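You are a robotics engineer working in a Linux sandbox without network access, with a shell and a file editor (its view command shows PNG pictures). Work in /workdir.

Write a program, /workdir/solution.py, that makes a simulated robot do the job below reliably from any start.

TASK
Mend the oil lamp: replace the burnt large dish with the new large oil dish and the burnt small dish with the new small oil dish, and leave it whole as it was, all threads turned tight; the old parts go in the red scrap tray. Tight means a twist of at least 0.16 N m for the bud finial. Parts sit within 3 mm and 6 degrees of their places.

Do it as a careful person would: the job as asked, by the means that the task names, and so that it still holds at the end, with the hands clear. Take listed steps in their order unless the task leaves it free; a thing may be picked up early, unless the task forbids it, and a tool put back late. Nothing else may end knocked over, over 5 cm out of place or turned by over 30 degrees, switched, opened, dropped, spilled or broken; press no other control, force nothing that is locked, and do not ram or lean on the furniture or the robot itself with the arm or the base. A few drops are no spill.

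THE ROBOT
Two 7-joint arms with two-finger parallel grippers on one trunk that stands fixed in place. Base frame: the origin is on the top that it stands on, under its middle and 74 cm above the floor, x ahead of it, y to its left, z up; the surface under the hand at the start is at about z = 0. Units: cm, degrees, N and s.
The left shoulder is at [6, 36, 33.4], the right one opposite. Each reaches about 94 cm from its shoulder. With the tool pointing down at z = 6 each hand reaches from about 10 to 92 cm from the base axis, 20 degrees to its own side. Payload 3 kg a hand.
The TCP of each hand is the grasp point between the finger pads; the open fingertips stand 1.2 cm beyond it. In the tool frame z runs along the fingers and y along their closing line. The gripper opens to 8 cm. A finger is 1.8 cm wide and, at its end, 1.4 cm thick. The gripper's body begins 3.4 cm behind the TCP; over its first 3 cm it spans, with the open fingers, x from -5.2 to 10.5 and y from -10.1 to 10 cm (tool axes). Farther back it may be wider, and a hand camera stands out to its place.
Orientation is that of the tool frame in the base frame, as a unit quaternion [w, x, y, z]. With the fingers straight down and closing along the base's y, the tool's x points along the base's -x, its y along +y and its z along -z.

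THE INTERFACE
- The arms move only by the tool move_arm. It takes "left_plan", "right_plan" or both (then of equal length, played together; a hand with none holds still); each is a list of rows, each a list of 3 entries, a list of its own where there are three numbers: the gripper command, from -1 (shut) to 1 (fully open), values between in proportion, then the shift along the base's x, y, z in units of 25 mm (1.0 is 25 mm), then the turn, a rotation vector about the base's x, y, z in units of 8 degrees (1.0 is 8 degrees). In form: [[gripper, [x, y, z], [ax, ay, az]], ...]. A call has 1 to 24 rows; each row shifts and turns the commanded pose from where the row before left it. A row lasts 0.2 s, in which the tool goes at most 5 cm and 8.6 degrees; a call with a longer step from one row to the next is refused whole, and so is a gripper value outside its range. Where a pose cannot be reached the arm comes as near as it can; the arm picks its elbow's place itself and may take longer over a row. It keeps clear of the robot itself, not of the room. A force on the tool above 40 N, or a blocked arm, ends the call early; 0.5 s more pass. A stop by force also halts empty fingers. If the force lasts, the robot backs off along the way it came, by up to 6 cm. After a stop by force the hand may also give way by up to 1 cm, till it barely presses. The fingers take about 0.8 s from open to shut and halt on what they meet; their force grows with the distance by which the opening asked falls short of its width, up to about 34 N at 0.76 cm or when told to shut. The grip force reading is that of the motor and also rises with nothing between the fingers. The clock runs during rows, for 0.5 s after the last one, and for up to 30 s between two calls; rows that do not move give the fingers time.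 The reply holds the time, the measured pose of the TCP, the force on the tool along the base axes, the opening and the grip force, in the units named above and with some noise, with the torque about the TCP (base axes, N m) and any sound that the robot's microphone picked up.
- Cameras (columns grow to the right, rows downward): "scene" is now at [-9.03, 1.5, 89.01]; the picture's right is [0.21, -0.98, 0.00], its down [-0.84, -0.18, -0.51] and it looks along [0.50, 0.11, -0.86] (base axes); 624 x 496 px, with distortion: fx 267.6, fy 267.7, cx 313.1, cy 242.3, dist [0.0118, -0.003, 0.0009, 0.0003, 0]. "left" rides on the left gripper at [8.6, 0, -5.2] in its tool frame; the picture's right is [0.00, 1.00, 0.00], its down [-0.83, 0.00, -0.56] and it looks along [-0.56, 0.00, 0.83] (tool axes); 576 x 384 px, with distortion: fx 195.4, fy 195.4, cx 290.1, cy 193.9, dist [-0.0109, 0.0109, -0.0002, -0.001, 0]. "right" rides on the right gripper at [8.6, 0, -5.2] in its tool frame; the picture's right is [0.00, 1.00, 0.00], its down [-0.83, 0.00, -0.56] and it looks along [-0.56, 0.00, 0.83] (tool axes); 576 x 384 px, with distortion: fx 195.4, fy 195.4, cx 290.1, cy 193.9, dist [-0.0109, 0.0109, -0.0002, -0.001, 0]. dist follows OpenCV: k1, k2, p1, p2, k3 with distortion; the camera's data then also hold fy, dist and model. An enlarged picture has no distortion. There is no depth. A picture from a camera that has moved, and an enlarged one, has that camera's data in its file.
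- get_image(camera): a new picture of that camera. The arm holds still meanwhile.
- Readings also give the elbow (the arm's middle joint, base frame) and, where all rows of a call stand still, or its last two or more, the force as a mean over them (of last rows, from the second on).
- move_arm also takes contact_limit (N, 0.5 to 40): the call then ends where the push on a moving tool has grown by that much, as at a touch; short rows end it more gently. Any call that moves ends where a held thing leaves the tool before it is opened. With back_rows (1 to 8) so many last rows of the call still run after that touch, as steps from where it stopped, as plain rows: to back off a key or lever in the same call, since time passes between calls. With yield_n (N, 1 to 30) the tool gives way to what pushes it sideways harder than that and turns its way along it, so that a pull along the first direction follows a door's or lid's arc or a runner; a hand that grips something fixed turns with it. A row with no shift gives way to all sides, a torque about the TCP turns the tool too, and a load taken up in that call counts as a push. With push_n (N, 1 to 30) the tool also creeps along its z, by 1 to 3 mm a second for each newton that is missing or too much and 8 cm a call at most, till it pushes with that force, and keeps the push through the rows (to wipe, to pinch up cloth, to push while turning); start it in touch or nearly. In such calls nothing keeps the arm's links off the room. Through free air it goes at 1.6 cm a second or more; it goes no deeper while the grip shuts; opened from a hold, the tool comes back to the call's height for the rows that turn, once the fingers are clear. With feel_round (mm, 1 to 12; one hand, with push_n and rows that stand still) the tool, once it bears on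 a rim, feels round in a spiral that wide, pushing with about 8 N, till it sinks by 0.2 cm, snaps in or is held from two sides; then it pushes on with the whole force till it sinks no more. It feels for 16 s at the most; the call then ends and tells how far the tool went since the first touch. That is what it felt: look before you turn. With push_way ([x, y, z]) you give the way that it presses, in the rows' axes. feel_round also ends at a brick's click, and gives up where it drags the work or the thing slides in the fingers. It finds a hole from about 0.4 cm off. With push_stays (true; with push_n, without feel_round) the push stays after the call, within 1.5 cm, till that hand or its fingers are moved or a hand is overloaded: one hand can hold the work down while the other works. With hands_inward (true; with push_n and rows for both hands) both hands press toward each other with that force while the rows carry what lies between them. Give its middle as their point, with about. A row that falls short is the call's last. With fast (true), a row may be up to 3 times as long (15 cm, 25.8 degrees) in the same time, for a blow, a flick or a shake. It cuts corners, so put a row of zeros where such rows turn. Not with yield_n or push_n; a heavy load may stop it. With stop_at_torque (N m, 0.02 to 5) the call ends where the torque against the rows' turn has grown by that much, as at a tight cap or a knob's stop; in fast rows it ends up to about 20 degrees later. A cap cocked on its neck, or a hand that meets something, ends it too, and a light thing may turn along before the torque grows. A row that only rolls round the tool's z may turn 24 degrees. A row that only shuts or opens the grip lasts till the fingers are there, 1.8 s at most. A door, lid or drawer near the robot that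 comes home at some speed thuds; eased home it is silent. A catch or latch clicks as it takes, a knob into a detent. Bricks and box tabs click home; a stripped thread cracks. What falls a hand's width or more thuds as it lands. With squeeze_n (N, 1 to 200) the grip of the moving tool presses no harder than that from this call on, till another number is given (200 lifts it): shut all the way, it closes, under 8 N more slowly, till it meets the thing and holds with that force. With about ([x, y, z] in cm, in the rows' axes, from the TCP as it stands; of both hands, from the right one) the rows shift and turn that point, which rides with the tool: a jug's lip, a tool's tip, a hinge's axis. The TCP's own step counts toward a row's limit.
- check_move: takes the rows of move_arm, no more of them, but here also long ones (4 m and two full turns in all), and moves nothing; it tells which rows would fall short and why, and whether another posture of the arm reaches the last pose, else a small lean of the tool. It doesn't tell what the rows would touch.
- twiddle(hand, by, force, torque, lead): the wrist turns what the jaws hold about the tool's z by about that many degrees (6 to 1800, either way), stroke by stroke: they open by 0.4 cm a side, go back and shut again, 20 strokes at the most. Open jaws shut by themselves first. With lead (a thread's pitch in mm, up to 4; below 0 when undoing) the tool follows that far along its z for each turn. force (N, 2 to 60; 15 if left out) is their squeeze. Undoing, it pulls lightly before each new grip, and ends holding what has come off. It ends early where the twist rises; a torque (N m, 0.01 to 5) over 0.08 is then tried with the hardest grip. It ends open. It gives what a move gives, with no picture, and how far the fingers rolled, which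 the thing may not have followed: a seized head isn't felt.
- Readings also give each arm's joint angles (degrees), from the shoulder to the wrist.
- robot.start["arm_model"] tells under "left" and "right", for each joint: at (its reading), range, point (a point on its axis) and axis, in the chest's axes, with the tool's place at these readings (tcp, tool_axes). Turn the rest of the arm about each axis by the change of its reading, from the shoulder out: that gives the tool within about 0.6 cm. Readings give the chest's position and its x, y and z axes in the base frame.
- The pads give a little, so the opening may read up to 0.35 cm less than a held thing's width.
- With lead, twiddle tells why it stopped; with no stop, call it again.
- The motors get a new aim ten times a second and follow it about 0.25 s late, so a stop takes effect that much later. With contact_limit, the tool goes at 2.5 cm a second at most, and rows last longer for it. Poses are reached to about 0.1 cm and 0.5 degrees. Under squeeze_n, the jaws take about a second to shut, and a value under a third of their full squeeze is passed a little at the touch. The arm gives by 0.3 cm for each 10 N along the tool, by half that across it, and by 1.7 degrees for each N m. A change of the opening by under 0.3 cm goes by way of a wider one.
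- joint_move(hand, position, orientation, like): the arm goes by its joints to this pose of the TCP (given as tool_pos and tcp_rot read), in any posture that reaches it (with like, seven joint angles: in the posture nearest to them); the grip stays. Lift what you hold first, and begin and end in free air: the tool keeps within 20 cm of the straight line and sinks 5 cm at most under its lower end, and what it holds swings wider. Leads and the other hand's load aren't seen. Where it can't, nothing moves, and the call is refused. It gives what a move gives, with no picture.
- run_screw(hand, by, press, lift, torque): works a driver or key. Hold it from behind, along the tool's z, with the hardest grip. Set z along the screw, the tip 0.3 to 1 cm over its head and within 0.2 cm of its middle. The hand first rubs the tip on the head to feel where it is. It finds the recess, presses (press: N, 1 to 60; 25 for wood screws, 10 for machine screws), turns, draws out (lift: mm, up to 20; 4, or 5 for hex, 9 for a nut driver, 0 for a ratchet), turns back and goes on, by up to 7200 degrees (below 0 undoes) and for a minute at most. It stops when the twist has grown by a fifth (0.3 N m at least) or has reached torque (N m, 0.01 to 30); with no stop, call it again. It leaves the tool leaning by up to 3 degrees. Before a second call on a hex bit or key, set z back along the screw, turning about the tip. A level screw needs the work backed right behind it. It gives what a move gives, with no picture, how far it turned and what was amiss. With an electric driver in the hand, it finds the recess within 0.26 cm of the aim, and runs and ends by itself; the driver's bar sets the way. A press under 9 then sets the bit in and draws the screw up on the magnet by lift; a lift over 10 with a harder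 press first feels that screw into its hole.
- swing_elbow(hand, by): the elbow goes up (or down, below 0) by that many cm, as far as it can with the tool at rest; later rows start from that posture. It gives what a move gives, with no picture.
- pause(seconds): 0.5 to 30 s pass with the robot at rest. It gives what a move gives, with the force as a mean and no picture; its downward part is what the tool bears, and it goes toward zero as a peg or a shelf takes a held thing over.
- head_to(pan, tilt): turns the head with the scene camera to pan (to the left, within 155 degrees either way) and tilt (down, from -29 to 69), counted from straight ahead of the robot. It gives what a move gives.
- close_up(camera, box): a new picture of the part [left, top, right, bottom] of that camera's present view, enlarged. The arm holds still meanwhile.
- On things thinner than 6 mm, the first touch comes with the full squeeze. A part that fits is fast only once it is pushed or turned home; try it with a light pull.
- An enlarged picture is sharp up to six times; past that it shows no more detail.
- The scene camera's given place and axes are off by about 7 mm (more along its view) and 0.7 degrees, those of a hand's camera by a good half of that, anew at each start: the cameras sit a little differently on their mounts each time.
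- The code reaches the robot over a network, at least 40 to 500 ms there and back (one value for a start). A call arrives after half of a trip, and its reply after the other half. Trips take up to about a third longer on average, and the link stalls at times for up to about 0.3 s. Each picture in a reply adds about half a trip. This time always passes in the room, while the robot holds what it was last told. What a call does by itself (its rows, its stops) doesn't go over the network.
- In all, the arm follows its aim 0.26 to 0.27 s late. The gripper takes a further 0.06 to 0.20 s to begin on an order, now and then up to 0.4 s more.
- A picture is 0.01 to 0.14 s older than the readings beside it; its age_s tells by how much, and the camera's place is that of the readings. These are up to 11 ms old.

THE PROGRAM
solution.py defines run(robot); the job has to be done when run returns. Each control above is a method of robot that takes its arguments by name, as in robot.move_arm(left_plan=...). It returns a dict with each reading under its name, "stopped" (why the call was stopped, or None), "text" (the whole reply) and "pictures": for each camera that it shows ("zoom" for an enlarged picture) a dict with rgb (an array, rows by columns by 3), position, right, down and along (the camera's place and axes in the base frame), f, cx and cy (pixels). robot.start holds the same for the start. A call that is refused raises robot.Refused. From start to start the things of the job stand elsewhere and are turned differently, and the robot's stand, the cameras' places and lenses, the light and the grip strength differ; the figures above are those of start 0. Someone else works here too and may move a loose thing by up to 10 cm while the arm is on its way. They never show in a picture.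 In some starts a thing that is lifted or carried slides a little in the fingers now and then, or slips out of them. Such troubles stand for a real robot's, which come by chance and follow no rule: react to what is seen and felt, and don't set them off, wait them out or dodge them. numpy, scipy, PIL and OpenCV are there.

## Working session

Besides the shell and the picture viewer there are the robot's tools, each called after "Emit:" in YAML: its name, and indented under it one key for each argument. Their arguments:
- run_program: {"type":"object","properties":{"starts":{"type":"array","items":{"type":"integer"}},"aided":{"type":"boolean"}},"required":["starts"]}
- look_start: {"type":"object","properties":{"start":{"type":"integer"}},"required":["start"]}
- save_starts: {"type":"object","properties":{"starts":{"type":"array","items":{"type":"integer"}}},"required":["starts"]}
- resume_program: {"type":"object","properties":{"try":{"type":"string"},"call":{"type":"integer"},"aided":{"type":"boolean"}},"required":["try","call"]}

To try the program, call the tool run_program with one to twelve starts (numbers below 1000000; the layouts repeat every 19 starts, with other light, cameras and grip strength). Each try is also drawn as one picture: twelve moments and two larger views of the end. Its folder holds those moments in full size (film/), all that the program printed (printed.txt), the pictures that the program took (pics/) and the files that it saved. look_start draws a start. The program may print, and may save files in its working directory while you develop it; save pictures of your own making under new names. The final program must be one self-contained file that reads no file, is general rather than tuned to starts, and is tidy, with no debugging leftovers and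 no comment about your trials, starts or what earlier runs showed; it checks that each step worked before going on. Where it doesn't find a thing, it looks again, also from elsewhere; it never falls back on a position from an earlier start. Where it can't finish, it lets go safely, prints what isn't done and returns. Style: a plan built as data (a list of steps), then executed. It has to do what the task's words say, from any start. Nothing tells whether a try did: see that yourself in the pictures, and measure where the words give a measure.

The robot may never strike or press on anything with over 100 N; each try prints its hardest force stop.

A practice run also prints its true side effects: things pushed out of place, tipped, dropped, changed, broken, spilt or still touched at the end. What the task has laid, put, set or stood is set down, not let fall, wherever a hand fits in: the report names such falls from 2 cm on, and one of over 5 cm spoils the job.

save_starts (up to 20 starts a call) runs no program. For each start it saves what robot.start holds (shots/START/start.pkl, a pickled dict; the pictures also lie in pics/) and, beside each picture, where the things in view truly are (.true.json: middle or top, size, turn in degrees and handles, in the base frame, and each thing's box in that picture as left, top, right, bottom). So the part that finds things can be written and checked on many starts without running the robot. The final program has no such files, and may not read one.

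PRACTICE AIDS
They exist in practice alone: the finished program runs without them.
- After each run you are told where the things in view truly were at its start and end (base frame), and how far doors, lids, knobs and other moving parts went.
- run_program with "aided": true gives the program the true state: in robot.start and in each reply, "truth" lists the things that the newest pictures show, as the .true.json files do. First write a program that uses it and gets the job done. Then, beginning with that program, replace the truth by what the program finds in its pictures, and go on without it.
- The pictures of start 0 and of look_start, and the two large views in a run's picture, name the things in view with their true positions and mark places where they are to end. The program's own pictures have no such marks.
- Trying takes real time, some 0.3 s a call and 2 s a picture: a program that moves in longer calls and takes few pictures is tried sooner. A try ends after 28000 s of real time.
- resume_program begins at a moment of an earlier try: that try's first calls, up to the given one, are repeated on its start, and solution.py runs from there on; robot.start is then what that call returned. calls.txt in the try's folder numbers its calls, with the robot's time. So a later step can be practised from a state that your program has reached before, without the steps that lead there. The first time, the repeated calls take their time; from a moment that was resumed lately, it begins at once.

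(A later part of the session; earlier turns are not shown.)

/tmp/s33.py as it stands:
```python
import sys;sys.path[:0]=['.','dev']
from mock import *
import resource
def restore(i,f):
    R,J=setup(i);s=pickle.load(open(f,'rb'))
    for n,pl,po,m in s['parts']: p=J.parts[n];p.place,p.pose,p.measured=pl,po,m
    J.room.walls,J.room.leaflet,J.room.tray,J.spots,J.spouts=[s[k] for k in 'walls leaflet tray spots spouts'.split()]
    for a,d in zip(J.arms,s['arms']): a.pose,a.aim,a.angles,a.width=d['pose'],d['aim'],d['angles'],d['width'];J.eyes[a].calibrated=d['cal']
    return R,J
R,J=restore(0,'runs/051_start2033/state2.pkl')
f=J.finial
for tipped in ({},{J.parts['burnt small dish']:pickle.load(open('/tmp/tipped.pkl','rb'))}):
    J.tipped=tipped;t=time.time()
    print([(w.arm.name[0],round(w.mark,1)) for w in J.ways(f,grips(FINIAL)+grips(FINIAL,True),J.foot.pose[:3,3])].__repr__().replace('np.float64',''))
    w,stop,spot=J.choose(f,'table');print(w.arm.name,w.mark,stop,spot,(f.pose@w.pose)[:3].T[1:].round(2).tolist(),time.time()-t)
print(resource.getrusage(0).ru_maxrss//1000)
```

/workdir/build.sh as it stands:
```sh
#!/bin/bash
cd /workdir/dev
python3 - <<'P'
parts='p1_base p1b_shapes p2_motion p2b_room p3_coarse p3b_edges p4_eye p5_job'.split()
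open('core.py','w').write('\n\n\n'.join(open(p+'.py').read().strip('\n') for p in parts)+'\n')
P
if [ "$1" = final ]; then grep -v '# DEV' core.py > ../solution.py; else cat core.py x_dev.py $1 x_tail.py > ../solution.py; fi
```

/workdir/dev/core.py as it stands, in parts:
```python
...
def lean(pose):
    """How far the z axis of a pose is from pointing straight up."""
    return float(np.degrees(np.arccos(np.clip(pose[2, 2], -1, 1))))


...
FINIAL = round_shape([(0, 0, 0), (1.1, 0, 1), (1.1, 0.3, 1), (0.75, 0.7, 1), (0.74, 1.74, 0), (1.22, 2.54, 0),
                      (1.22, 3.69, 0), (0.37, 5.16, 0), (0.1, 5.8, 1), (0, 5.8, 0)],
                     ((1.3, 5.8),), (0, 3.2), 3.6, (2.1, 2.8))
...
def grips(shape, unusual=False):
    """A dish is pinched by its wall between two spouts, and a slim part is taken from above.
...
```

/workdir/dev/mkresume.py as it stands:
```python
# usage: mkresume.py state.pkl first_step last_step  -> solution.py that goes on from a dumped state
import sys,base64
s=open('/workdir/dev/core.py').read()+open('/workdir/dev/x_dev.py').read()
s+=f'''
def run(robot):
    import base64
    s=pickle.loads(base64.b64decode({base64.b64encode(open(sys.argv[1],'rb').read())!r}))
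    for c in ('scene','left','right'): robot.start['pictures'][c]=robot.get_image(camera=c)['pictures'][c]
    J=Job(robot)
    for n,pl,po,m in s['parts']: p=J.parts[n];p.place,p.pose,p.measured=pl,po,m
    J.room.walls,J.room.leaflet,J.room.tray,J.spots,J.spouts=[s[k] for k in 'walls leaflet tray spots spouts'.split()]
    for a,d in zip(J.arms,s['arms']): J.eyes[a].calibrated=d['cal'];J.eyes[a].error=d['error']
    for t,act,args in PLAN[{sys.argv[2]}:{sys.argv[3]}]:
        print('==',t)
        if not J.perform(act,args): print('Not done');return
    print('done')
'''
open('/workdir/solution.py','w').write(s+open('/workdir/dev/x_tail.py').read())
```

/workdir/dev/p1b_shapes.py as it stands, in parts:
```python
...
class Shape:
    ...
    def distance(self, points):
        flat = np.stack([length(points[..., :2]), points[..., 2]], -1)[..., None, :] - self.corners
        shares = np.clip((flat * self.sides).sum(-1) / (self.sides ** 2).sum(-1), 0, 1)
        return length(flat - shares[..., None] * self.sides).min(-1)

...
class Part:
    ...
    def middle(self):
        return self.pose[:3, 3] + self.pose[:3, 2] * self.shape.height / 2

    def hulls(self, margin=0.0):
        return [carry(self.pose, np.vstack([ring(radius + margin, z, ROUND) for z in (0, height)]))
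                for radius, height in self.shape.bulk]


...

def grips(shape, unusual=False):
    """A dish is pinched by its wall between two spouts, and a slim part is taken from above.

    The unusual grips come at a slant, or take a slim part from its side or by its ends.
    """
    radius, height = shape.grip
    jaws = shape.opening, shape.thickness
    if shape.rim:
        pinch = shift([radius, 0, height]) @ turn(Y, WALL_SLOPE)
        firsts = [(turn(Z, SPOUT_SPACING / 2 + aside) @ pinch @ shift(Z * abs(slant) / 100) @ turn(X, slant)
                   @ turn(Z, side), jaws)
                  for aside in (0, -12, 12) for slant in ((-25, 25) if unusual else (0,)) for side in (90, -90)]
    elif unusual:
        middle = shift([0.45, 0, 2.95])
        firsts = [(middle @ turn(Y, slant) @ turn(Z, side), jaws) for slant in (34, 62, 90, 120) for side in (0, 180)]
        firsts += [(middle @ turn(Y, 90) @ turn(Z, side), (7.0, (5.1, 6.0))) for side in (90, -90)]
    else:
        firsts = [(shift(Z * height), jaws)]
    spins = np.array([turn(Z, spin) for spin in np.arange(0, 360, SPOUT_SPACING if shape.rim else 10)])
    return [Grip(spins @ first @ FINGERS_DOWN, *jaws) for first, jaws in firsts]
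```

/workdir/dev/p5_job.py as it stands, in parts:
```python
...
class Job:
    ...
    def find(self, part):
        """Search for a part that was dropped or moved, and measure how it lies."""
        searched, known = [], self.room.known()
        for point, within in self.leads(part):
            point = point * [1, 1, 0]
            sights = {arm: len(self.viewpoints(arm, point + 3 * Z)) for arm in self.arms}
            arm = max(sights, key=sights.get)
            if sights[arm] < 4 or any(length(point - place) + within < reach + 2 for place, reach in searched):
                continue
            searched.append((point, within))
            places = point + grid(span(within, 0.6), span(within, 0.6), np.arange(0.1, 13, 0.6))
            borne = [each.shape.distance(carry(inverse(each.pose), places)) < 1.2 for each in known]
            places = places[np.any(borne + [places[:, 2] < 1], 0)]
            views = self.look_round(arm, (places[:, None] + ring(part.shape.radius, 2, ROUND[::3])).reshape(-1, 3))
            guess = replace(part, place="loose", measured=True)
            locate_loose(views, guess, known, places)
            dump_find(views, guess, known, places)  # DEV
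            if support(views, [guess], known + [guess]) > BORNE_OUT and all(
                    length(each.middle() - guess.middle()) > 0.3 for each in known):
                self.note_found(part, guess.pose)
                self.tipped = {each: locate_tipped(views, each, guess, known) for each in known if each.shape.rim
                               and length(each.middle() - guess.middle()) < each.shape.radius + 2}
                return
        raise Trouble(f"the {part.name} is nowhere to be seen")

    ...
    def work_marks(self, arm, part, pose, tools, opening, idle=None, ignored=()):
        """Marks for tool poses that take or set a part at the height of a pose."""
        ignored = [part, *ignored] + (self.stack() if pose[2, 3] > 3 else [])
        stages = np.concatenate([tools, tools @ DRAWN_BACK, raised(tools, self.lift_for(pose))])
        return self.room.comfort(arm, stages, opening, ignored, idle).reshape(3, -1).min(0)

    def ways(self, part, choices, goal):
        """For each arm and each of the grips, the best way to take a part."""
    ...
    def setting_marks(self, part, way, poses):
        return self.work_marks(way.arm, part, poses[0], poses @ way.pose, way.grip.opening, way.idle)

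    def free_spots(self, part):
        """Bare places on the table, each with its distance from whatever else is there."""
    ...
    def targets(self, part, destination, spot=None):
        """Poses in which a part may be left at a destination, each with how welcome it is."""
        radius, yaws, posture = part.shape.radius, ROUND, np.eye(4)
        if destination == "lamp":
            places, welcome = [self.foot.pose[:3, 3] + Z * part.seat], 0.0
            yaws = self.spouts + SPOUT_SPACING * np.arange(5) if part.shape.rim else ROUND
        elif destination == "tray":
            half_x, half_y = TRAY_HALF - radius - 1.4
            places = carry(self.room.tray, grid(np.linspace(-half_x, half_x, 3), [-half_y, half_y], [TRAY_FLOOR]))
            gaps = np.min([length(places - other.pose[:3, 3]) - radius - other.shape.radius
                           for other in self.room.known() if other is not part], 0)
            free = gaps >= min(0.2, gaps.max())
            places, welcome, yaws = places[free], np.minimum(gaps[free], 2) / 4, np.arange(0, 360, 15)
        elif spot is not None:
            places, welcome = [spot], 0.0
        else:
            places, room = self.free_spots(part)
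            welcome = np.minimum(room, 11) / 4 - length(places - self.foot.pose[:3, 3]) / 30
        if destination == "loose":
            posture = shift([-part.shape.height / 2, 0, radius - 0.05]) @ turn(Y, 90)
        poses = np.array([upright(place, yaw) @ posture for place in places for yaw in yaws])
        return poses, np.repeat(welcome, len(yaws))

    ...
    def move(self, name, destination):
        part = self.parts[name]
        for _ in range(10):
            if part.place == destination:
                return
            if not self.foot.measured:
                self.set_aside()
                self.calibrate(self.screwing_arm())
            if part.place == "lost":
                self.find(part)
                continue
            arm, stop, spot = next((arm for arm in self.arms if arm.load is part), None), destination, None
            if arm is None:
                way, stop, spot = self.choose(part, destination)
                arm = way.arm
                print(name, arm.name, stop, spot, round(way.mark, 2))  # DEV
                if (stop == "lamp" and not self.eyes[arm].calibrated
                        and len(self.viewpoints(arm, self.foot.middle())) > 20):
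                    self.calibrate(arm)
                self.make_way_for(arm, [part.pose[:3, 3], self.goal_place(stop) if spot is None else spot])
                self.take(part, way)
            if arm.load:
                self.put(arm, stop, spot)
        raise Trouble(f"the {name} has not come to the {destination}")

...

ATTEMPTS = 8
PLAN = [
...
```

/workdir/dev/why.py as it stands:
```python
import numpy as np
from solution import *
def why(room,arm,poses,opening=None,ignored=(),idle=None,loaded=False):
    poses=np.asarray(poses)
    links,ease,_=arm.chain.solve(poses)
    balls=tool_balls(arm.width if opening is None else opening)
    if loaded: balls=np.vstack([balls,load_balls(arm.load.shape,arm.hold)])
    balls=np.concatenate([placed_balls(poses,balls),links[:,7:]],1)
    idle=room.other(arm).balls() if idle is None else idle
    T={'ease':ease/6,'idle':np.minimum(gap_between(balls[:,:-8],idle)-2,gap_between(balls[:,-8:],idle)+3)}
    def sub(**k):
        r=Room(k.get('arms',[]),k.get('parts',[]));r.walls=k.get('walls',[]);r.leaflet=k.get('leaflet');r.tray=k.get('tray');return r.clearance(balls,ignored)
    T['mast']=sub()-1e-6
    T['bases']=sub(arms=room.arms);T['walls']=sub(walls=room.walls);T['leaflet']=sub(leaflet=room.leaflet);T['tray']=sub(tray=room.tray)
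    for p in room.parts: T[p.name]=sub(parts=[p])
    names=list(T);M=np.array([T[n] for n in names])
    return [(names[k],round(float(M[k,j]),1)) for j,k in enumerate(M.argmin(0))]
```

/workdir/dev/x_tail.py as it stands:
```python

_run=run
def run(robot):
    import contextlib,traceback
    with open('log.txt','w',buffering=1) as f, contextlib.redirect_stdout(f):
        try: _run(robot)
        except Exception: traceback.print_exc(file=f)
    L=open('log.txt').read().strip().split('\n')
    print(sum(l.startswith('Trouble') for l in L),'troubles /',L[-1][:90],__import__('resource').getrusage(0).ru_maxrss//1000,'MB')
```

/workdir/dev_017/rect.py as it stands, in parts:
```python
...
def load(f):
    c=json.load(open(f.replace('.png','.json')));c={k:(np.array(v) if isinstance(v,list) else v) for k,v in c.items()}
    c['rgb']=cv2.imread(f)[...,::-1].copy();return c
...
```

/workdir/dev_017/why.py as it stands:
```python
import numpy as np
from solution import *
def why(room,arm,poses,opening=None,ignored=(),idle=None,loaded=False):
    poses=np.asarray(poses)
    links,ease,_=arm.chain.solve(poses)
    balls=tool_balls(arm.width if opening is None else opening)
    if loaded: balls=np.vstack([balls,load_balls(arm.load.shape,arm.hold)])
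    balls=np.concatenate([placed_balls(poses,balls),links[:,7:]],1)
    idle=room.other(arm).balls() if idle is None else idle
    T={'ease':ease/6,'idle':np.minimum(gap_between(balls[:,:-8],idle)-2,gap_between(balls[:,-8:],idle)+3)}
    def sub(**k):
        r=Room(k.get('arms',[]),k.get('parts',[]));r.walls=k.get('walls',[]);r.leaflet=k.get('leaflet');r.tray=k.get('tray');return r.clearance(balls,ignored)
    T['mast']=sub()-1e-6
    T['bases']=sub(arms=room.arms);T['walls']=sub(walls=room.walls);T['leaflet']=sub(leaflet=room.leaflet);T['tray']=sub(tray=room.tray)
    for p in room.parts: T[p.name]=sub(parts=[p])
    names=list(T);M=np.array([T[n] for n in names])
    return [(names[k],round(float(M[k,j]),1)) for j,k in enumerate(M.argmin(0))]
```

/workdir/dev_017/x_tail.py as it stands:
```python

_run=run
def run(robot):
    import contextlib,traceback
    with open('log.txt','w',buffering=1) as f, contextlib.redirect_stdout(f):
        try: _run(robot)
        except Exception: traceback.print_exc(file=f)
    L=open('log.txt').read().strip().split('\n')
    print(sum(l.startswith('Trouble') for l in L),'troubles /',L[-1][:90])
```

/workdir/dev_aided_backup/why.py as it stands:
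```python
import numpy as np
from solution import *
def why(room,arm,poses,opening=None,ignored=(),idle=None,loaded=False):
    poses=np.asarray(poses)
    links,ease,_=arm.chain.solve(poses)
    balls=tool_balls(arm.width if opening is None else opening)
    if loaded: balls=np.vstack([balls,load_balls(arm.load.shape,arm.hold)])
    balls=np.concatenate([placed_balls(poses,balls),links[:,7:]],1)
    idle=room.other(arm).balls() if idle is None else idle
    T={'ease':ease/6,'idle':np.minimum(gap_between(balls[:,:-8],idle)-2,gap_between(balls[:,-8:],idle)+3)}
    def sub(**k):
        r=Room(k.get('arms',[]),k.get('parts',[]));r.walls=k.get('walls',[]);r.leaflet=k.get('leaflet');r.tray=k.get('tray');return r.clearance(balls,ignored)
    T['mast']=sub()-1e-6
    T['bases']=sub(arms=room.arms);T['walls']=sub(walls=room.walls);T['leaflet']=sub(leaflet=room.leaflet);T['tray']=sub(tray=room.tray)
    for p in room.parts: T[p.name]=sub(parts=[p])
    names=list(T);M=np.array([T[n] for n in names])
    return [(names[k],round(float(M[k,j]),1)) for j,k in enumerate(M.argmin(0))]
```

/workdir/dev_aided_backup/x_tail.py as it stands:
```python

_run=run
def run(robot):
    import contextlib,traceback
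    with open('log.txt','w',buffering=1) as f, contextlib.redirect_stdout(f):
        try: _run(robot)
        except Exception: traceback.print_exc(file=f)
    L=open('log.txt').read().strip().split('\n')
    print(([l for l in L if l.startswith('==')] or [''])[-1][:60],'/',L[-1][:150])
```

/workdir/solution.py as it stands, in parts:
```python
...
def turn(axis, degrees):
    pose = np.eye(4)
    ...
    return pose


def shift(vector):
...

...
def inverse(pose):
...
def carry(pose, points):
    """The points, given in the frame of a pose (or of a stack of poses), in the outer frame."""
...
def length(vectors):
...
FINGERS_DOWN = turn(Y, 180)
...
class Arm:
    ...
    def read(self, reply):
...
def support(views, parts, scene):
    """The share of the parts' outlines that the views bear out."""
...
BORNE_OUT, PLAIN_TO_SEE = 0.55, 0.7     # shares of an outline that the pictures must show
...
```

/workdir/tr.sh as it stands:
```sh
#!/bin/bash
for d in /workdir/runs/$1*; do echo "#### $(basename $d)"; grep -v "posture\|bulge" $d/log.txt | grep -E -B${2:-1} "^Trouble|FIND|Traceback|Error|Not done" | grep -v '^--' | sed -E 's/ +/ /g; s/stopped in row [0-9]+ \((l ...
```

```bash
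cd /workdir && ./build.sh && sed -i 's/^R,J=restore(0.*//; /^f=J.finial/,$d' /tmp/s33.py && cp /tmp/s33.py dev/restore.py && cat >> /tmp/s33.py <<'P'
from why import why
R,J=restore(0,'runs/052_start2033/state1.pkl');f=J.finial;print(f.place,f.pose[:3,2:].T,len(J.spots),J.room.walls)
f.place='loose';f.pose=pickle.load(open('runs/052_start2033/f016.pkl','rb'))[0][2];print(f.pose[:3,2:].T)
sp,room=J.free_spots(f);print(len(sp),sp[:,:2].astype(int).tolist())
poses=J.targets(f,'table')[0]
for w in J.ways(f,grips(FINIAL)+grips(FINIAL,True),J.foot.pose[:3,3]):
    print(w.arm.name,round(180-lean(w.pose)),round(w.mark,1),round(J.setting_marks(f,w,poses).max(),1),end=' | ')
P
OPENBLAS_NUM_THREADS=1 python3 /tmp/s33.py
```

```text
lost [[ -0.5    0.86   0.  ]
 [ 58.43 -23.56   6.28]] 323 [(array([1.  , 0.01, 0.  ]), np.float64(72.18693490658428)), (array([ 0.01, -1.  ,  0.  ]), np.float64(64.30268458462656))]
[[ -0.5    0.87  -0.  ]
 [ 55.69 -23.47   1.24]]
237 [[9, 60], [12, 60], [24, 18], [27, 15], [27, 18], [27, 21], [27, 24], [30, -57], [30, -54], [30, -51], [30, -48], [30, -45], [30, -42], [30, 12], [30, 15], [30, 18], [30, 33], [30, 36], [30, 39], [30, 42], [33, -57], [33, -54], [33, -51], [33, -48], [33, -45], [33, -42], [33, -3], [33, 0], [33, 6], [33, 9], [33, 12], [33, 15], [33, 36], [33, 39], [33, 42], [33, 45], [33, 48], [33, 57], [33, 60], [36, -57], [36, -54], [36, -51], [36, -48], [36, -45], [36, -42], [36, -6], [36, -3], [36, 0], [36, 3], [36, 6], [36, 9], [36, 12], [36, 15], [36, 36], [36, 39], [36, 42], [36, 45], [36, 48], [36, 51], [36, 54], [36, 57], [36, 60], [39, -57], [39, -54], [39, -51], [39, -48], [39, -45], [39, -42], [39, -6], [39, -3], [39, 0], [39, 3], [39, 6], [39, 9], [39, 12], [39, 15], [39, 36], [39, 39], [39, 42], [39, 45], [39, 48], [39, 51],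 [39, 54], [39, 57], [39, 60], [42, -57], [42, -54], [42, -51], [42, -48], [42, -45], [42, -42], [42, -39], [42, -6], [42, -3], [42, 0], [42, 3], [42, 6], [42, 9], [42, 42], [42, 45], [42, 48], [42, 51], [42, 54], [42, 57], [42, 60], [45, -57], [45, -54], [45, -51], [45, -48], [45, -45], [45, -42], [45, -39], [45, 42], [45, 45], [45, 48], [45, 51], [45, 54], [45, 57], [45, 60], [48, -57], [48, -54], [48, -51], [48, -48], [48, -45], [48, -42], [48, -39], [48, -36], [48, -33], [48, 42], [48, 45], [48, 48], [48, 51], [48, 54], [48, 57], [48, 60], [51, -57], [51, -54], [51, -51], [51, -48], [51, -45], [51, -42], [51, -39], [51, -36], [51, -33], [51, -30], [51, -27], [51, -24], [51, -21], [51, -18], [51, 42], [51, 45], [51, 48], [51, 51], [51, 54], [51, 57], [51, 60], [54, -57], [54, -54], [54, -51], [54, -48], [54, -45], [54, -42], [54, -39], [54, -36], [54, -33], [54, -30], [54, -27], [54, -24], [54, -21], [54, -18], [54, -15], [54, 45], [54, 48], [54, 51], [54, 54], [54, 57], [54, 60], [57, -57], [57, -54], [57, -51], [57, -48], [57, -45], [57, -42], [57, -39], [57, -36], [57, -33], [57, -30], [57, -27], [57, -24], [57, -21], [57, -18], [57, 45], [57, 48], [57, 51], [57, 54], [57, 57], [57, 60], [60, -57], [60, -54], [60, -51], [60, -48], [60, -45], [60, -42], [60, -39], [60, -36], [60, -33], [60, -30], [60, -27], [60, -24], [60, -21], [60, -18], [60, 45], [60, 48], [60, 51], [60, 54], [60, 57], [60, 60], [63, -57], [63, -54], [63, -51], [63, -48], [63, -45], [63, -42], [63, -39], [63, -36], [63, -33], [63, -30], [63, -27], [63, -24], [63, -21], [63, -18], [63, 45], [63, 48], [63, 51], [63, 54], [63, 57], [63, 60]]
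left 0 -27.8 3.0 | left 34 -26.6 3.0 | left 34 -8.2 0.8 | left 62 -0.5 3.0 | left 62 -3.2 -28.6 | left 90 1.3 -17.6 | left 90 -1.8 -51.1 | left 120 -15.0 -98.4 | left 120 -15.0 -98.4 | left 90 1.5 -47.6 | left 90 2.3 -47.6 | right 0 -27.8 2.7 | right 34 -26.6 3.0 | right 34 -2.7 0.8 | right 62 -5.6 3.0 | right 62 -0.2 -28.6 | right 90 0.6 -17.6 | right 90 1.0 -51.1 | right 120 -0.2 -98.4 | right 120 -2.2 -98.4 | right 90 2.2 -47.6 | right 90 -2.2 -47.6 | 
```

```bash
cd /workdir && python3 - <<'P'
def sub(p,a,b):
    s=open(p).read();assert s.count(a)==1,(p,a,s.count(a));open(p,'w').write(s.replace(a,b))
J='dev/p5_job.py';S='dev/p1b_shapes.py'
sub(J,"""            if support(views, [guess], known + [guess]) > BORNE_OUT and all(
                    length(each.middle() - guess.middle()) > 0.3 for each in known):
""","""            if support(views, [guess], known + [guess]) > BORNE_OUT and not any(
                    each.fills(guess.middle()) for each in known if each is not self.foot):
""")
sub(S,"""    def hulls(self""",'''    def fills(self, point):
        """Whether this part leaves no room for another to have its middle at a point."""
        if self.shape.rim:
            return length(point - self.middle()) < 0.3
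        return self.shape.distance(carry(inverse(self.pose), point[None]))[0] < 0.6

    def hulls(self''')
sub(S,"""        middle = shift([0.45, 0, 2.95])
        firsts = [(middle @ turn(Y, slant) @ turn(Z, side), jaws) for slant in (34, 62, 90, 120) for side in (0, 180)]
        firsts += [(middle @ turn(Y, 90) @ turn(Z, side), (7.0, (5.1, 6.0))) for side in (90, -90)]
""","""        firsts = [(from_side(slant) @ turn(Z, side), jaws) for slant in (34, 62, 90, 120) for side in (0, 180)]
        firsts += [(from_side(90) @ turn(Z, side), (7.0, (5.1, 6.0))) for side in (90, -90)]
""")
sub(S,"""def grips(shape""",'''def from_side(slant):
    return shift([0.45, 0, 2.95]) @ turn(Y, slant)


RIGHTING = turn(Z, 180) @ from_side(62) @ FINGERS_DOWN      # the grip by which a slim part that lies is stood up


def grips(shape''')
sub(J,"""        if destination == "loose":
            poses = poses @ turn(Z, -bearing""","""        if destination == "loose":
            onward = self.work_marks(arm, part, poses[0], poses @ RIGHTING, part.shape.opening)
            welcome = welcome + 5 * np.minimum(onward, 1.5)
            poses = poses @ turn(Z, -bearing""")
P
./build.sh; python3 dev/mkresume.py runs/051_start2033/state1.pkl 3 5; sed -i 's/^ATTEMPTS = 8/ATTEMPTS = 2/; s/for _ in range(10):/for _ in range(5):/' solution.py
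```

```text
(no output)
```

Emit:
resume_program:
  try: "051_start2033"
  call: 92

```text
start 2033: the program ran to its end; ended at 566 s after 189 calls; force stops 0; side effects: none; picture: runs/053_start2033/film.png
truly, at the start (base frame, cm): oil lamp foot middle [18.1, 2.9, 5.7], turned -102.0 degrees; large oil dish middle [21.8, 53.3, 1.0], turned -80.0 degrees; small oil dish middle [35.7, 25.2, 1.0], turned -61.0 degrees; bud finial middle [18.1, 2.9, 13.5], turned -102.0 degrees; burnt large dish middle [17.7, 3.0, 5.4], turned -102.0 degrees; burnt small dish middle [17.8, 3.0, 11.3], turned -102.0 degrees; scrap top [29.0, -21.0, 0.4], turned -90.0 degrees; leaflet middle [58.1, 15.4, 13.3], turned -87.0 degrees
truly, at the end (base frame, cm): oil lamp foot middle [18.0, 2.9, 5.7], turned -101.0 degrees; lamp stem middle [18.1, 2.9, 7.5], turned -101.0 degrees; small oil dish middle [35.7, 25.2, 1.0], turned -61.0 degrees; burnt large dish middle [17.8, 2.9, 5.4], turned -101.0 degrees; burnt small dish middle [21.6, -21.4, 1.4], turned -96.0 degrees; scrap top [29.0, -21.0, 0.4], turned -90.0 degrees; red scrap tray middle [29.0, -21.0, 1.1], turned -90.0 degrees
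1 troubles / done 241 MB
```

```bash
cd /workdir && ./tr.sh 053 2>&1 | head -60; cat build.sh; ls dev; wc -l dev/p*.py
```

```text
#### 053_start2033
 lead 0.85 [37.6 19.6] last [17.94 2.76 18.78]
 FIND v1 finial n 857 sup 0.35 [37.65 24.1 1.36] at [40.26 25.32 1.01] lean 82.9 yaw 60
 FIND v5 finial n 6491 sup 0.81 [13.99 3.95 12.33] at [16.66 3.08 11.59] lean 75.3 yaw 7
 v12 finial loose sup 0.33 0.33 at [35.28 34.67 1.71] lean 101.4 yaw 51
Trouble: the finial is not where it should be
 lead 1.0 [33.6 33.13] last [32.65 35.77 1.14]
 FIND v13 finial n 691 sup 0.82 [32.96 35.62 1.23] at [35.5 34.22 1.22] lean 89.8 yaw 66
#!/bin/bash
cd /workdir/dev
python3 - <<'P'
parts='p1_base p1b_shapes p2_motion p2b_room p3_coarse p3b_edges p4_eye p5_job'.split()
open('core.py','w').write('\n\n\n'.join(open(p+'.py').read().strip('\n') for p in parts)+'\n')
P
if [ "$1" = final ]; then grep -v '# DEV' core.py > ../solution.py; else cat core.py x_dev.py $1 x_tail.py > ../solution.py; fi
bak33
cam016.pkl
col.py
core.py
e1.py
final_v1.py
final_v2.py
kin.py
lib0.py
mkdrop.py
mkresume.py
mock.py
p1_base.py
p1b_shapes.py
p2_motion.py
p2b_room.py
p3_coarse.py
p3b_edges.py
p4_aided.py
p4_eye.py
p5_job.py
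rect.py
restore.py
slib.py
t1.py
t2.py
t3.py
t4.py
t5.py
t_coarse.py
top.py
vlib.py
vv.py
why.py
woodlib.py
x_common.py
x_dev.py
x_drop.py
x_lean.py
x_tail.py
   101 dev/p1_base.py
   164 dev/p1b_shapes.py
   217 dev/p2_motion.py
   131 dev/p2b_room.py
   184 dev/p3_coarse.py
   262 dev/p3b_edges.py
    46 dev/p4_aided.py
    87 dev/p4_eye.py
   799 dev/p5_job.py
  1991 total
```

```bash
cd /workdir && tail -60 runs/053_start2033/log.txt; ls runs/053_start2033
```

```text
   posture right 358.1 [27. 28. 16.] [ 46.  36.  29.  98. -22.  52. -65.] -> [ 72.  33.   0.  98.  -0.  49. -78.] None
   posture right 360.0 [29. 28. 16.] [ 44.  38.  30.  96. -22.  53. -74.] -> [ 70.  33.   0.  97.  -0.  50. -87.] None
       361.4 [ 55.  35.  17.  96. -12.  52. -80.] bulge [-0.  -0.  -0.2]
   posture right 364.1 [45. 27. 19.] [  41.   45.   24.   76.  -19.   62. -143.] -> [  58.   43.    0.   76.   -0.   61. -152.] None
       365.7 [  56.   43.    3.   76.   -2.   61. -151.] bulge [-0.2 -0.2 -0.8]
   FIND v13 finial n 691 sup 0.82 [32.96 35.62  1.23] at [35.5  34.22  1.22] lean 89.8 yaw 66
finial right loose None 1.63
   posture right 406.7 [33. 36.  7.] [ 56.  54.  16.  81. -24.  35.  23.] -> [70. 53.  0. 82. -3. 33. 11.] None
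       408.1 [69. 53.  1. 82. -4. 33. 11.] bulge [-0.2 -0.2 -0.5]
   v17 finial loose sup 0.77 0.77 at [35.48 34.31  1.23] lean 90.1 yaw 59
   at grip F [ 0.4 -0.3  0.4] w 7.02 
   v18 finial hand sup 0.81 0.81 at [35.35 34.52  6.2 ] lean 90.1 yaw 31
   posture right 424.1 [34. 29. 13.] [ 42.  42.  29.  96. -31.  40. -19.] -> [ 67.  37.   0.  98.  -2.  36. -36.] None
       425.8 [ 66.  38.   1.  98.  -3.  36. -36.] bulge [-0.5 -0.3 -1.2]
   posture right 430.6 [36. 12. 10.] [  36.   26.   21.  123.  -17.   34. -140.] -> [  58.   24.    0.  124.   -0.   32. -152.] None
       432.1 [  56.   24.    2.  124.   -2.   32. -151.] bulge [-0.2 -0.1 -0.3]
   v19 finial hand sup 0.79 0.79 at [34.54 14.45  6.26] lean 90.2 yaw 30
   STOP right 437.6 stopped in row 11 (right hand): the force on the tool changed by as much as was asked; the commanded pose now lies on the row's line, as far along as the tool got []
   lower 0.40 F [ 0.1  0.  -1. ] w 5.79 d): the force on the tool change
   v20 finial loose sup 0.82 0.82 at [34.46 14.39  1.26] lean 90.2 yaw 31
finial left table [54. 48.  0.] 0.44
   posture left 482.1 [39. 56. 29.] [-45. -26.  20. 151. -10.  54.   5.] -> [-24. -24.   0. 151. -21.  57.  13.] None
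       483.7 [-25. -24.   0. 151. -20.  57.  13.] bulge [-0.  -0.1  0.2]
   posture left 486.2 [45. 33. 21.] [ -7.  -2.  22. 140. -27.  70.  15.] -> [ 16.  -2.   0. 140. -28.  71.  15.] None
       487.8 [ -7.  -2.  22. 140. -27.  70.  15.] bulge [-0.  -0.  -0.1]
   posture left 490.1 [36. 12. 13.] [ 13.  30.  34. 119. -25.  95.   7.] -> [ 46.  25.   0. 120. -14.  90.  -4.] None
       491.6 [ 28.  26.  18. 120. -19.  92.   2.] bulge [-0.1  0.1 -0.2]
       493.0 [ 45.  25.   1. 120. -14.  90.  -4.] bulge [-0.1  0.  -0.2]
   v21 finial loose sup 0.87 0.87 at [34.48 14.46  1.27] lean 90.5 yaw 33
   STOP left 498.6 stopped in row 6 (left hand): the force on the tool changed by as much as was asked; the commanded pose now lies on the row's line, as far along as the tool got []
   at grip F [0.4 1.  2.2] w 3.61 : the force on the tool changed 
   v22 finial hand sup 0.85 0.85 at [34.47 14.43  6.11] lean 89.2 yaw 27
   posture left 507.2 [54. 49. 17.] [  19.   12.  -42.  134.   53.   53. -132.] -> [ -23.    9.    0.  135.   46.   48. -128.] None
       508.7 [  -1.   10.  -22.  134.   49.   51. -130.] bulge [-0.   0.  -0.2]
       510.3 [ -19.    9.   -4.  135.   46.   49. -128.] bulge [-0.   0.  -0.1]
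   v23 finial hand sup 0.90 0.90 at [54.02 47.71  5.02] lean 1.8 yaw 12
   STOP left 516.6 stopped in row 13 (left hand): the force on the tool changed by as much as was asked; the commanded pose now lies on the row's line, as far along as the tool got []
   lower 0.41 F [ 0.2 -0.5 -0.2] w 2.41 ): the force on the tool changed
   v24 finial table sup 0.89 0.89 at [54.05 48.04  0.  ] lean 0.0 yaw 12
== put the burnt small dish in the tray
burnt small dish left tray None 3.0
   posture right 523.7 [ 45. -50.  36.] [  7. -26. -25. 139. -11.  66.   9.] -> [-20. -23.   0. 139.  -0.  65.   0.] None
       525.4 [-19. -24.  -1. 139.  -0.  65.   0.] bulge [-0.2 -0.   0.5]
   posture right 526.5 [ 45. -50.  36.] [-19. -24.  -1. 139.   0.  65.   0.] -> [ 12. -27. -29. 138. -14.  66.  12.] 12.389471059450628
       527.9 [ -4. -24. -15. 139.  -6.  65.   5.] bulge [-0.   0.   0.1]
       529.3 [ 11. -27. -28. 139. -13.  66.  11.] bulge [-0.  -0.   0.2]
   posture left 531.9 [44. 26. 17.] [ -6. -10.  18. 157.  28.  36. -94.] -> [ 12. -10.   0. 157.  23.  35. -91.] None
       533.5 [ 12. -10.  -0. 157.  23.  35. -91.] bulge [0. 0. 0.]
   posture left 536.2 [22.  1. 18.] [ 34.  -3.  26. 146.  18.  57. -66.] -> [ 60.  -3.   0. 146.  16.  57. -65.] None
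       537.8 [ 52.  -3.   9. 146.  17.  57. -65.] bulge [0. 0. 0.]
   v25 burnt small dish lamp sup 0.82 0.77 at [18.05  2.85 10.3 ] lean 0.0 yaw 24
   at grip F [-0.2 -0.1  0.1] w 1.29 
   v26 burnt small dish hand sup 0.88 0.88 at [18.07  2.85 15.09] lean 2.7 yaw 22
   tray 0 [0. 0.] 0 -> 0.83 [0. 0.] 0
   v28 burnt small dish hand sup 0.92 0.92 at [ 21.9  -21.43   5.44] lean 0.6 yaw 29
   STOP left 561.4 stopped in row 10 (left hand): the force on the tool changed by as much as was asked; the commanded pose now lies on the row's line, as far along as the tool got []
   lower 0.38 F [-0.8 -0.2  0.8] w 0.29 ): the force on the tool changed
   v29 burnt small dish tray sup 0.83 0.83 at [ 21.86 -21.42   0.4 ] lean 0.0 yaw 30
   in tray burnt small dish -1.0 -1.0 0.8333333333333334
done
angles.txt
calls.txt
f009.pkl
f010.pkl
f011.pkl
f012.pkl
f017.pkl
f018.pkl
f019.pkl
f020.pkl
f021.pkl
f022.pkl
f023.pkl
f024.pkl
f025.pkl
f026.pkl
f028.pkl
f029.pkl
film
film.png
find001.pkl
find005.pkl
find013.pkl
log.txt
pics
printed.txt
solution.py
state1.pkl
v001.pkl
v002.pkl
v003.pkl
v004.pkl
v005.pkl
v006.pkl
v007.pkl
v008.pkl
v009.pkl
v010.pkl
v011.pkl
v012.pkl
v013.pkl
v014.pkl
v015.pkl
v016.pkl
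v017.pkl
v018.pkl
v019.pkl
v020.pkl
v021.pkl
v022.pkl
v023.pkl
v024.pkl
v025.pkl
v026.pkl
v027.pkl
v028.pkl
v029.pkl
v030.pkl
```

```bash
cd /workdir && head -50 runs/053_start2033/log.txt; cat runs/053_start2033/printed.txt | tail -5
```

```text
== stand the finial aside
   posture right 172.5 [18.  3. 19.] [  46.  -11.   28.  154.    8.   37. -164.] -> [  73.  -10.    0.  154.   -0.   37. -157.] None
       175.5 [  72.  -10.    0.  154.    0.   37. -158.] bulge [-0.   0.1  0.2]
   posture right 182.6 [ 53. -25.  32.] [ 35. -12. -21. 133.  -5.  58. -32.] -> [ 13. -11.   0. 133.  -0.  58. -37.] None
       184.2 [ 13. -11.   0. 133.  -0.  58. -36.] bulge [-0.  -0.   0.1]
   lead 0.85 [37.6 19.6] last [17.94  2.76 18.78]
   posture right 192.2 [37. -7. 29.] [ 18. -19.  25. 144.  10.  53.  22.] -> [ 43. -17.   0. 145.  -0.  53.  31.] None
       193.9 [ 45. -18.  -1. 145.  -0.  52.  31.] bulge [0.  0.  0.5]
   posture right 201.2 [31. 31. 19.] [ 45.  43.  33.  83. -25.  62.  83.] -> [70. 38.  0. 85. -0. 57. 70.] None
   posture right 203.0 [32. 30. 20.] [ 42.  41.  35.  86. -26.  61.  75.] -> [69. 35.  0. 88. -0. 57. 61.] None
       204.5 [ 55.  36.  18.  88. -12.  58.  68.] bulge [-0.3 -0.  -0.6]
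   posture right 207.1 [38. 20. 25.] [ 37.  23.  27. 103. -12.  58.   8.] -> [ 60.  20.   0. 103.  -0.  57.   0.] None
       208.8 [ 59.  20.   1. 103.  -1.  57.   1.] bulge [-0.1 -0.1 -0.6]
   posture right 215.9 [38. 30. 20.] [  51.   41.   18.   79.  -14.   62. -102.] -> [  64.   40.    0.   79.   -0.   61. -108.] None
       217.3 [  62.   40.    2.   79.   -2.   61. -108.] bulge [-0.1 -0.1 -0.4]
   FIND v1 finial n 857 sup 0.35 [37.65 24.1   1.36] at [40.26 25.32  1.01] lean 82.9 yaw 60
   posture right 243.4 [22. -3. 29.] [ 45. -30.  20. 154.  12.  55. -12.] -> [ 65. -29.   0. 154.  -0.  54.  -3.] None
       244.9 [ 64. -29.   2. 154.   1.  54.  -4.] bulge [0.  0.  0.2]
   FIND v5 finial n 6491 sup 0.81 [13.99  3.95 12.33] at [16.66  3.08 11.59] lean 75.3 yaw 7
finial right loose None 0.04
   posture right 251.7 [19. 14. 28.] [ 52.  -3.  24. 130.   1.  52.  75.] -> [ 76.  -2.   0. 129.  -0.  53.  76.] None
       283.6 [ 73.  -2.   3. 129.   0.  53.  76.] bulge [ 0. -0. -0.]
   v9 finial loose sup 0.76 0.76 at [16.63  3.05 11.6 ] lean 75.3 yaw 7
   at grip F [-0.7 -0.8 -0.5] w 3.6 
   v10 finial hand sup 0.95 0.95 at [16.61  3.06 16.67] lean 77.1 yaw 5
   v11 finial hand sup 0.96 0.96 at [35.47 34.52  6.48] lean 106.6 yaw 47
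   lower 0.09 F [-0.2  0.9 -1.2] w 2.43 
   v12 finial loose sup 0.33 0.33 at [35.28 34.67  1.71] lean 101.4 yaw 51
Trouble: the finial is not where it should be
   posture right 325.7 [36. 15. 20.] [ 81.  20. -28. 115.  40.  57. -89.] -> [ 55.  18.   0. 116.  29.  52. -82.] None
       327.5 [ 53.  18.   2. 116.  28.  52. -82.] bulge [-0.1 -0.2 -0.7]
   lead 1.0 [33.6  33.13] last [32.65 35.77  1.14]
   posture right 341.9 [27. 22. 19.] [ 45.  23.  27. 113. -14.  48.  79.] -> [ 70.  21.   0. 113.  -0.  46.  70.] None
       344.3 [ 70.  21.  -0. 113.   0.  46.  70.] bulge [-0.1 -0.3 -0.5]
   posture right 354.8 [30. 30. 20.] [ 52.  37.  23.  88. -16.  58. -34.] -> [ 70.  35.   0.  88.  -0.  57. -42.] None
   posture right 358.1 [27. 28. 16.] [ 46.  36.  29.  98. -22.  52. -65.] -> [ 72.  33.   0.  98.  -0.  49. -78.] None
   posture right 360.0 [29. 28. 16.] [ 44.  38.  30.  96. -22.  53. -74.] -> [ 70.  33.   0.  97.  -0.  50. -87.] None
       361.4 [ 55.  35.  17.  96. -12.  52. -80.] bulge [-0.  -0.  -0.2]
   posture right 364.1 [45. 27. 19.] [  41.   45.   24.   76.  -19.   62. -143.] -> [  58.   43.    0.   76.   -0.   61. -152.] None
       365.7 [  56.   43.    3.   76.   -2.   61. -151.] bulge [-0.2 -0.2 -0.8]
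   FIND v13 finial n 691 sup 0.82 [32.96 35.62  1.23] at [35.5  34.22  1.22] lean 89.8 yaw 66
finial right loose None 1.63
   posture right 406.7 [33. 36.  7.] [ 56.  54.  16.  81. -24.  35.  23.] -> [70. 53.  0. 82. -3. 33. 11.] None
       408.1 [69. 53.  1. 82. -4. 33. 11.] bulge [-0.2 -0.2 -0.5]
   v17 finial loose sup 0.77 0.77 at [35.48 34.31  1.23] lean 90.1 yaw 59
   at grip F [ 0.4 -0.3  0.4] w 7.02 
   v18 finial hand sup 0.81 0.81 at [35.35 34.52  6.2 ] lean 90.1 yaw 31
   posture right 424.1 [34. 29. 13.] [ 42.  42.  29.  96. -31.  40. -19.] -> [ 67.  37.   0.  98.  -2.  36. -36.] None
       425.8 [ 66.  38.   1.  98.  -3.  36. -36.] bulge [-0.5 -0.3 -1.2]
   posture right 430.6 [36. 12. 10.] [  36.   26.   21.  123.  -17.   34. -140.] -> [  58.   24.    0.  124.   -0.   32. -152.] None
1 troubles / done 241 MB
```

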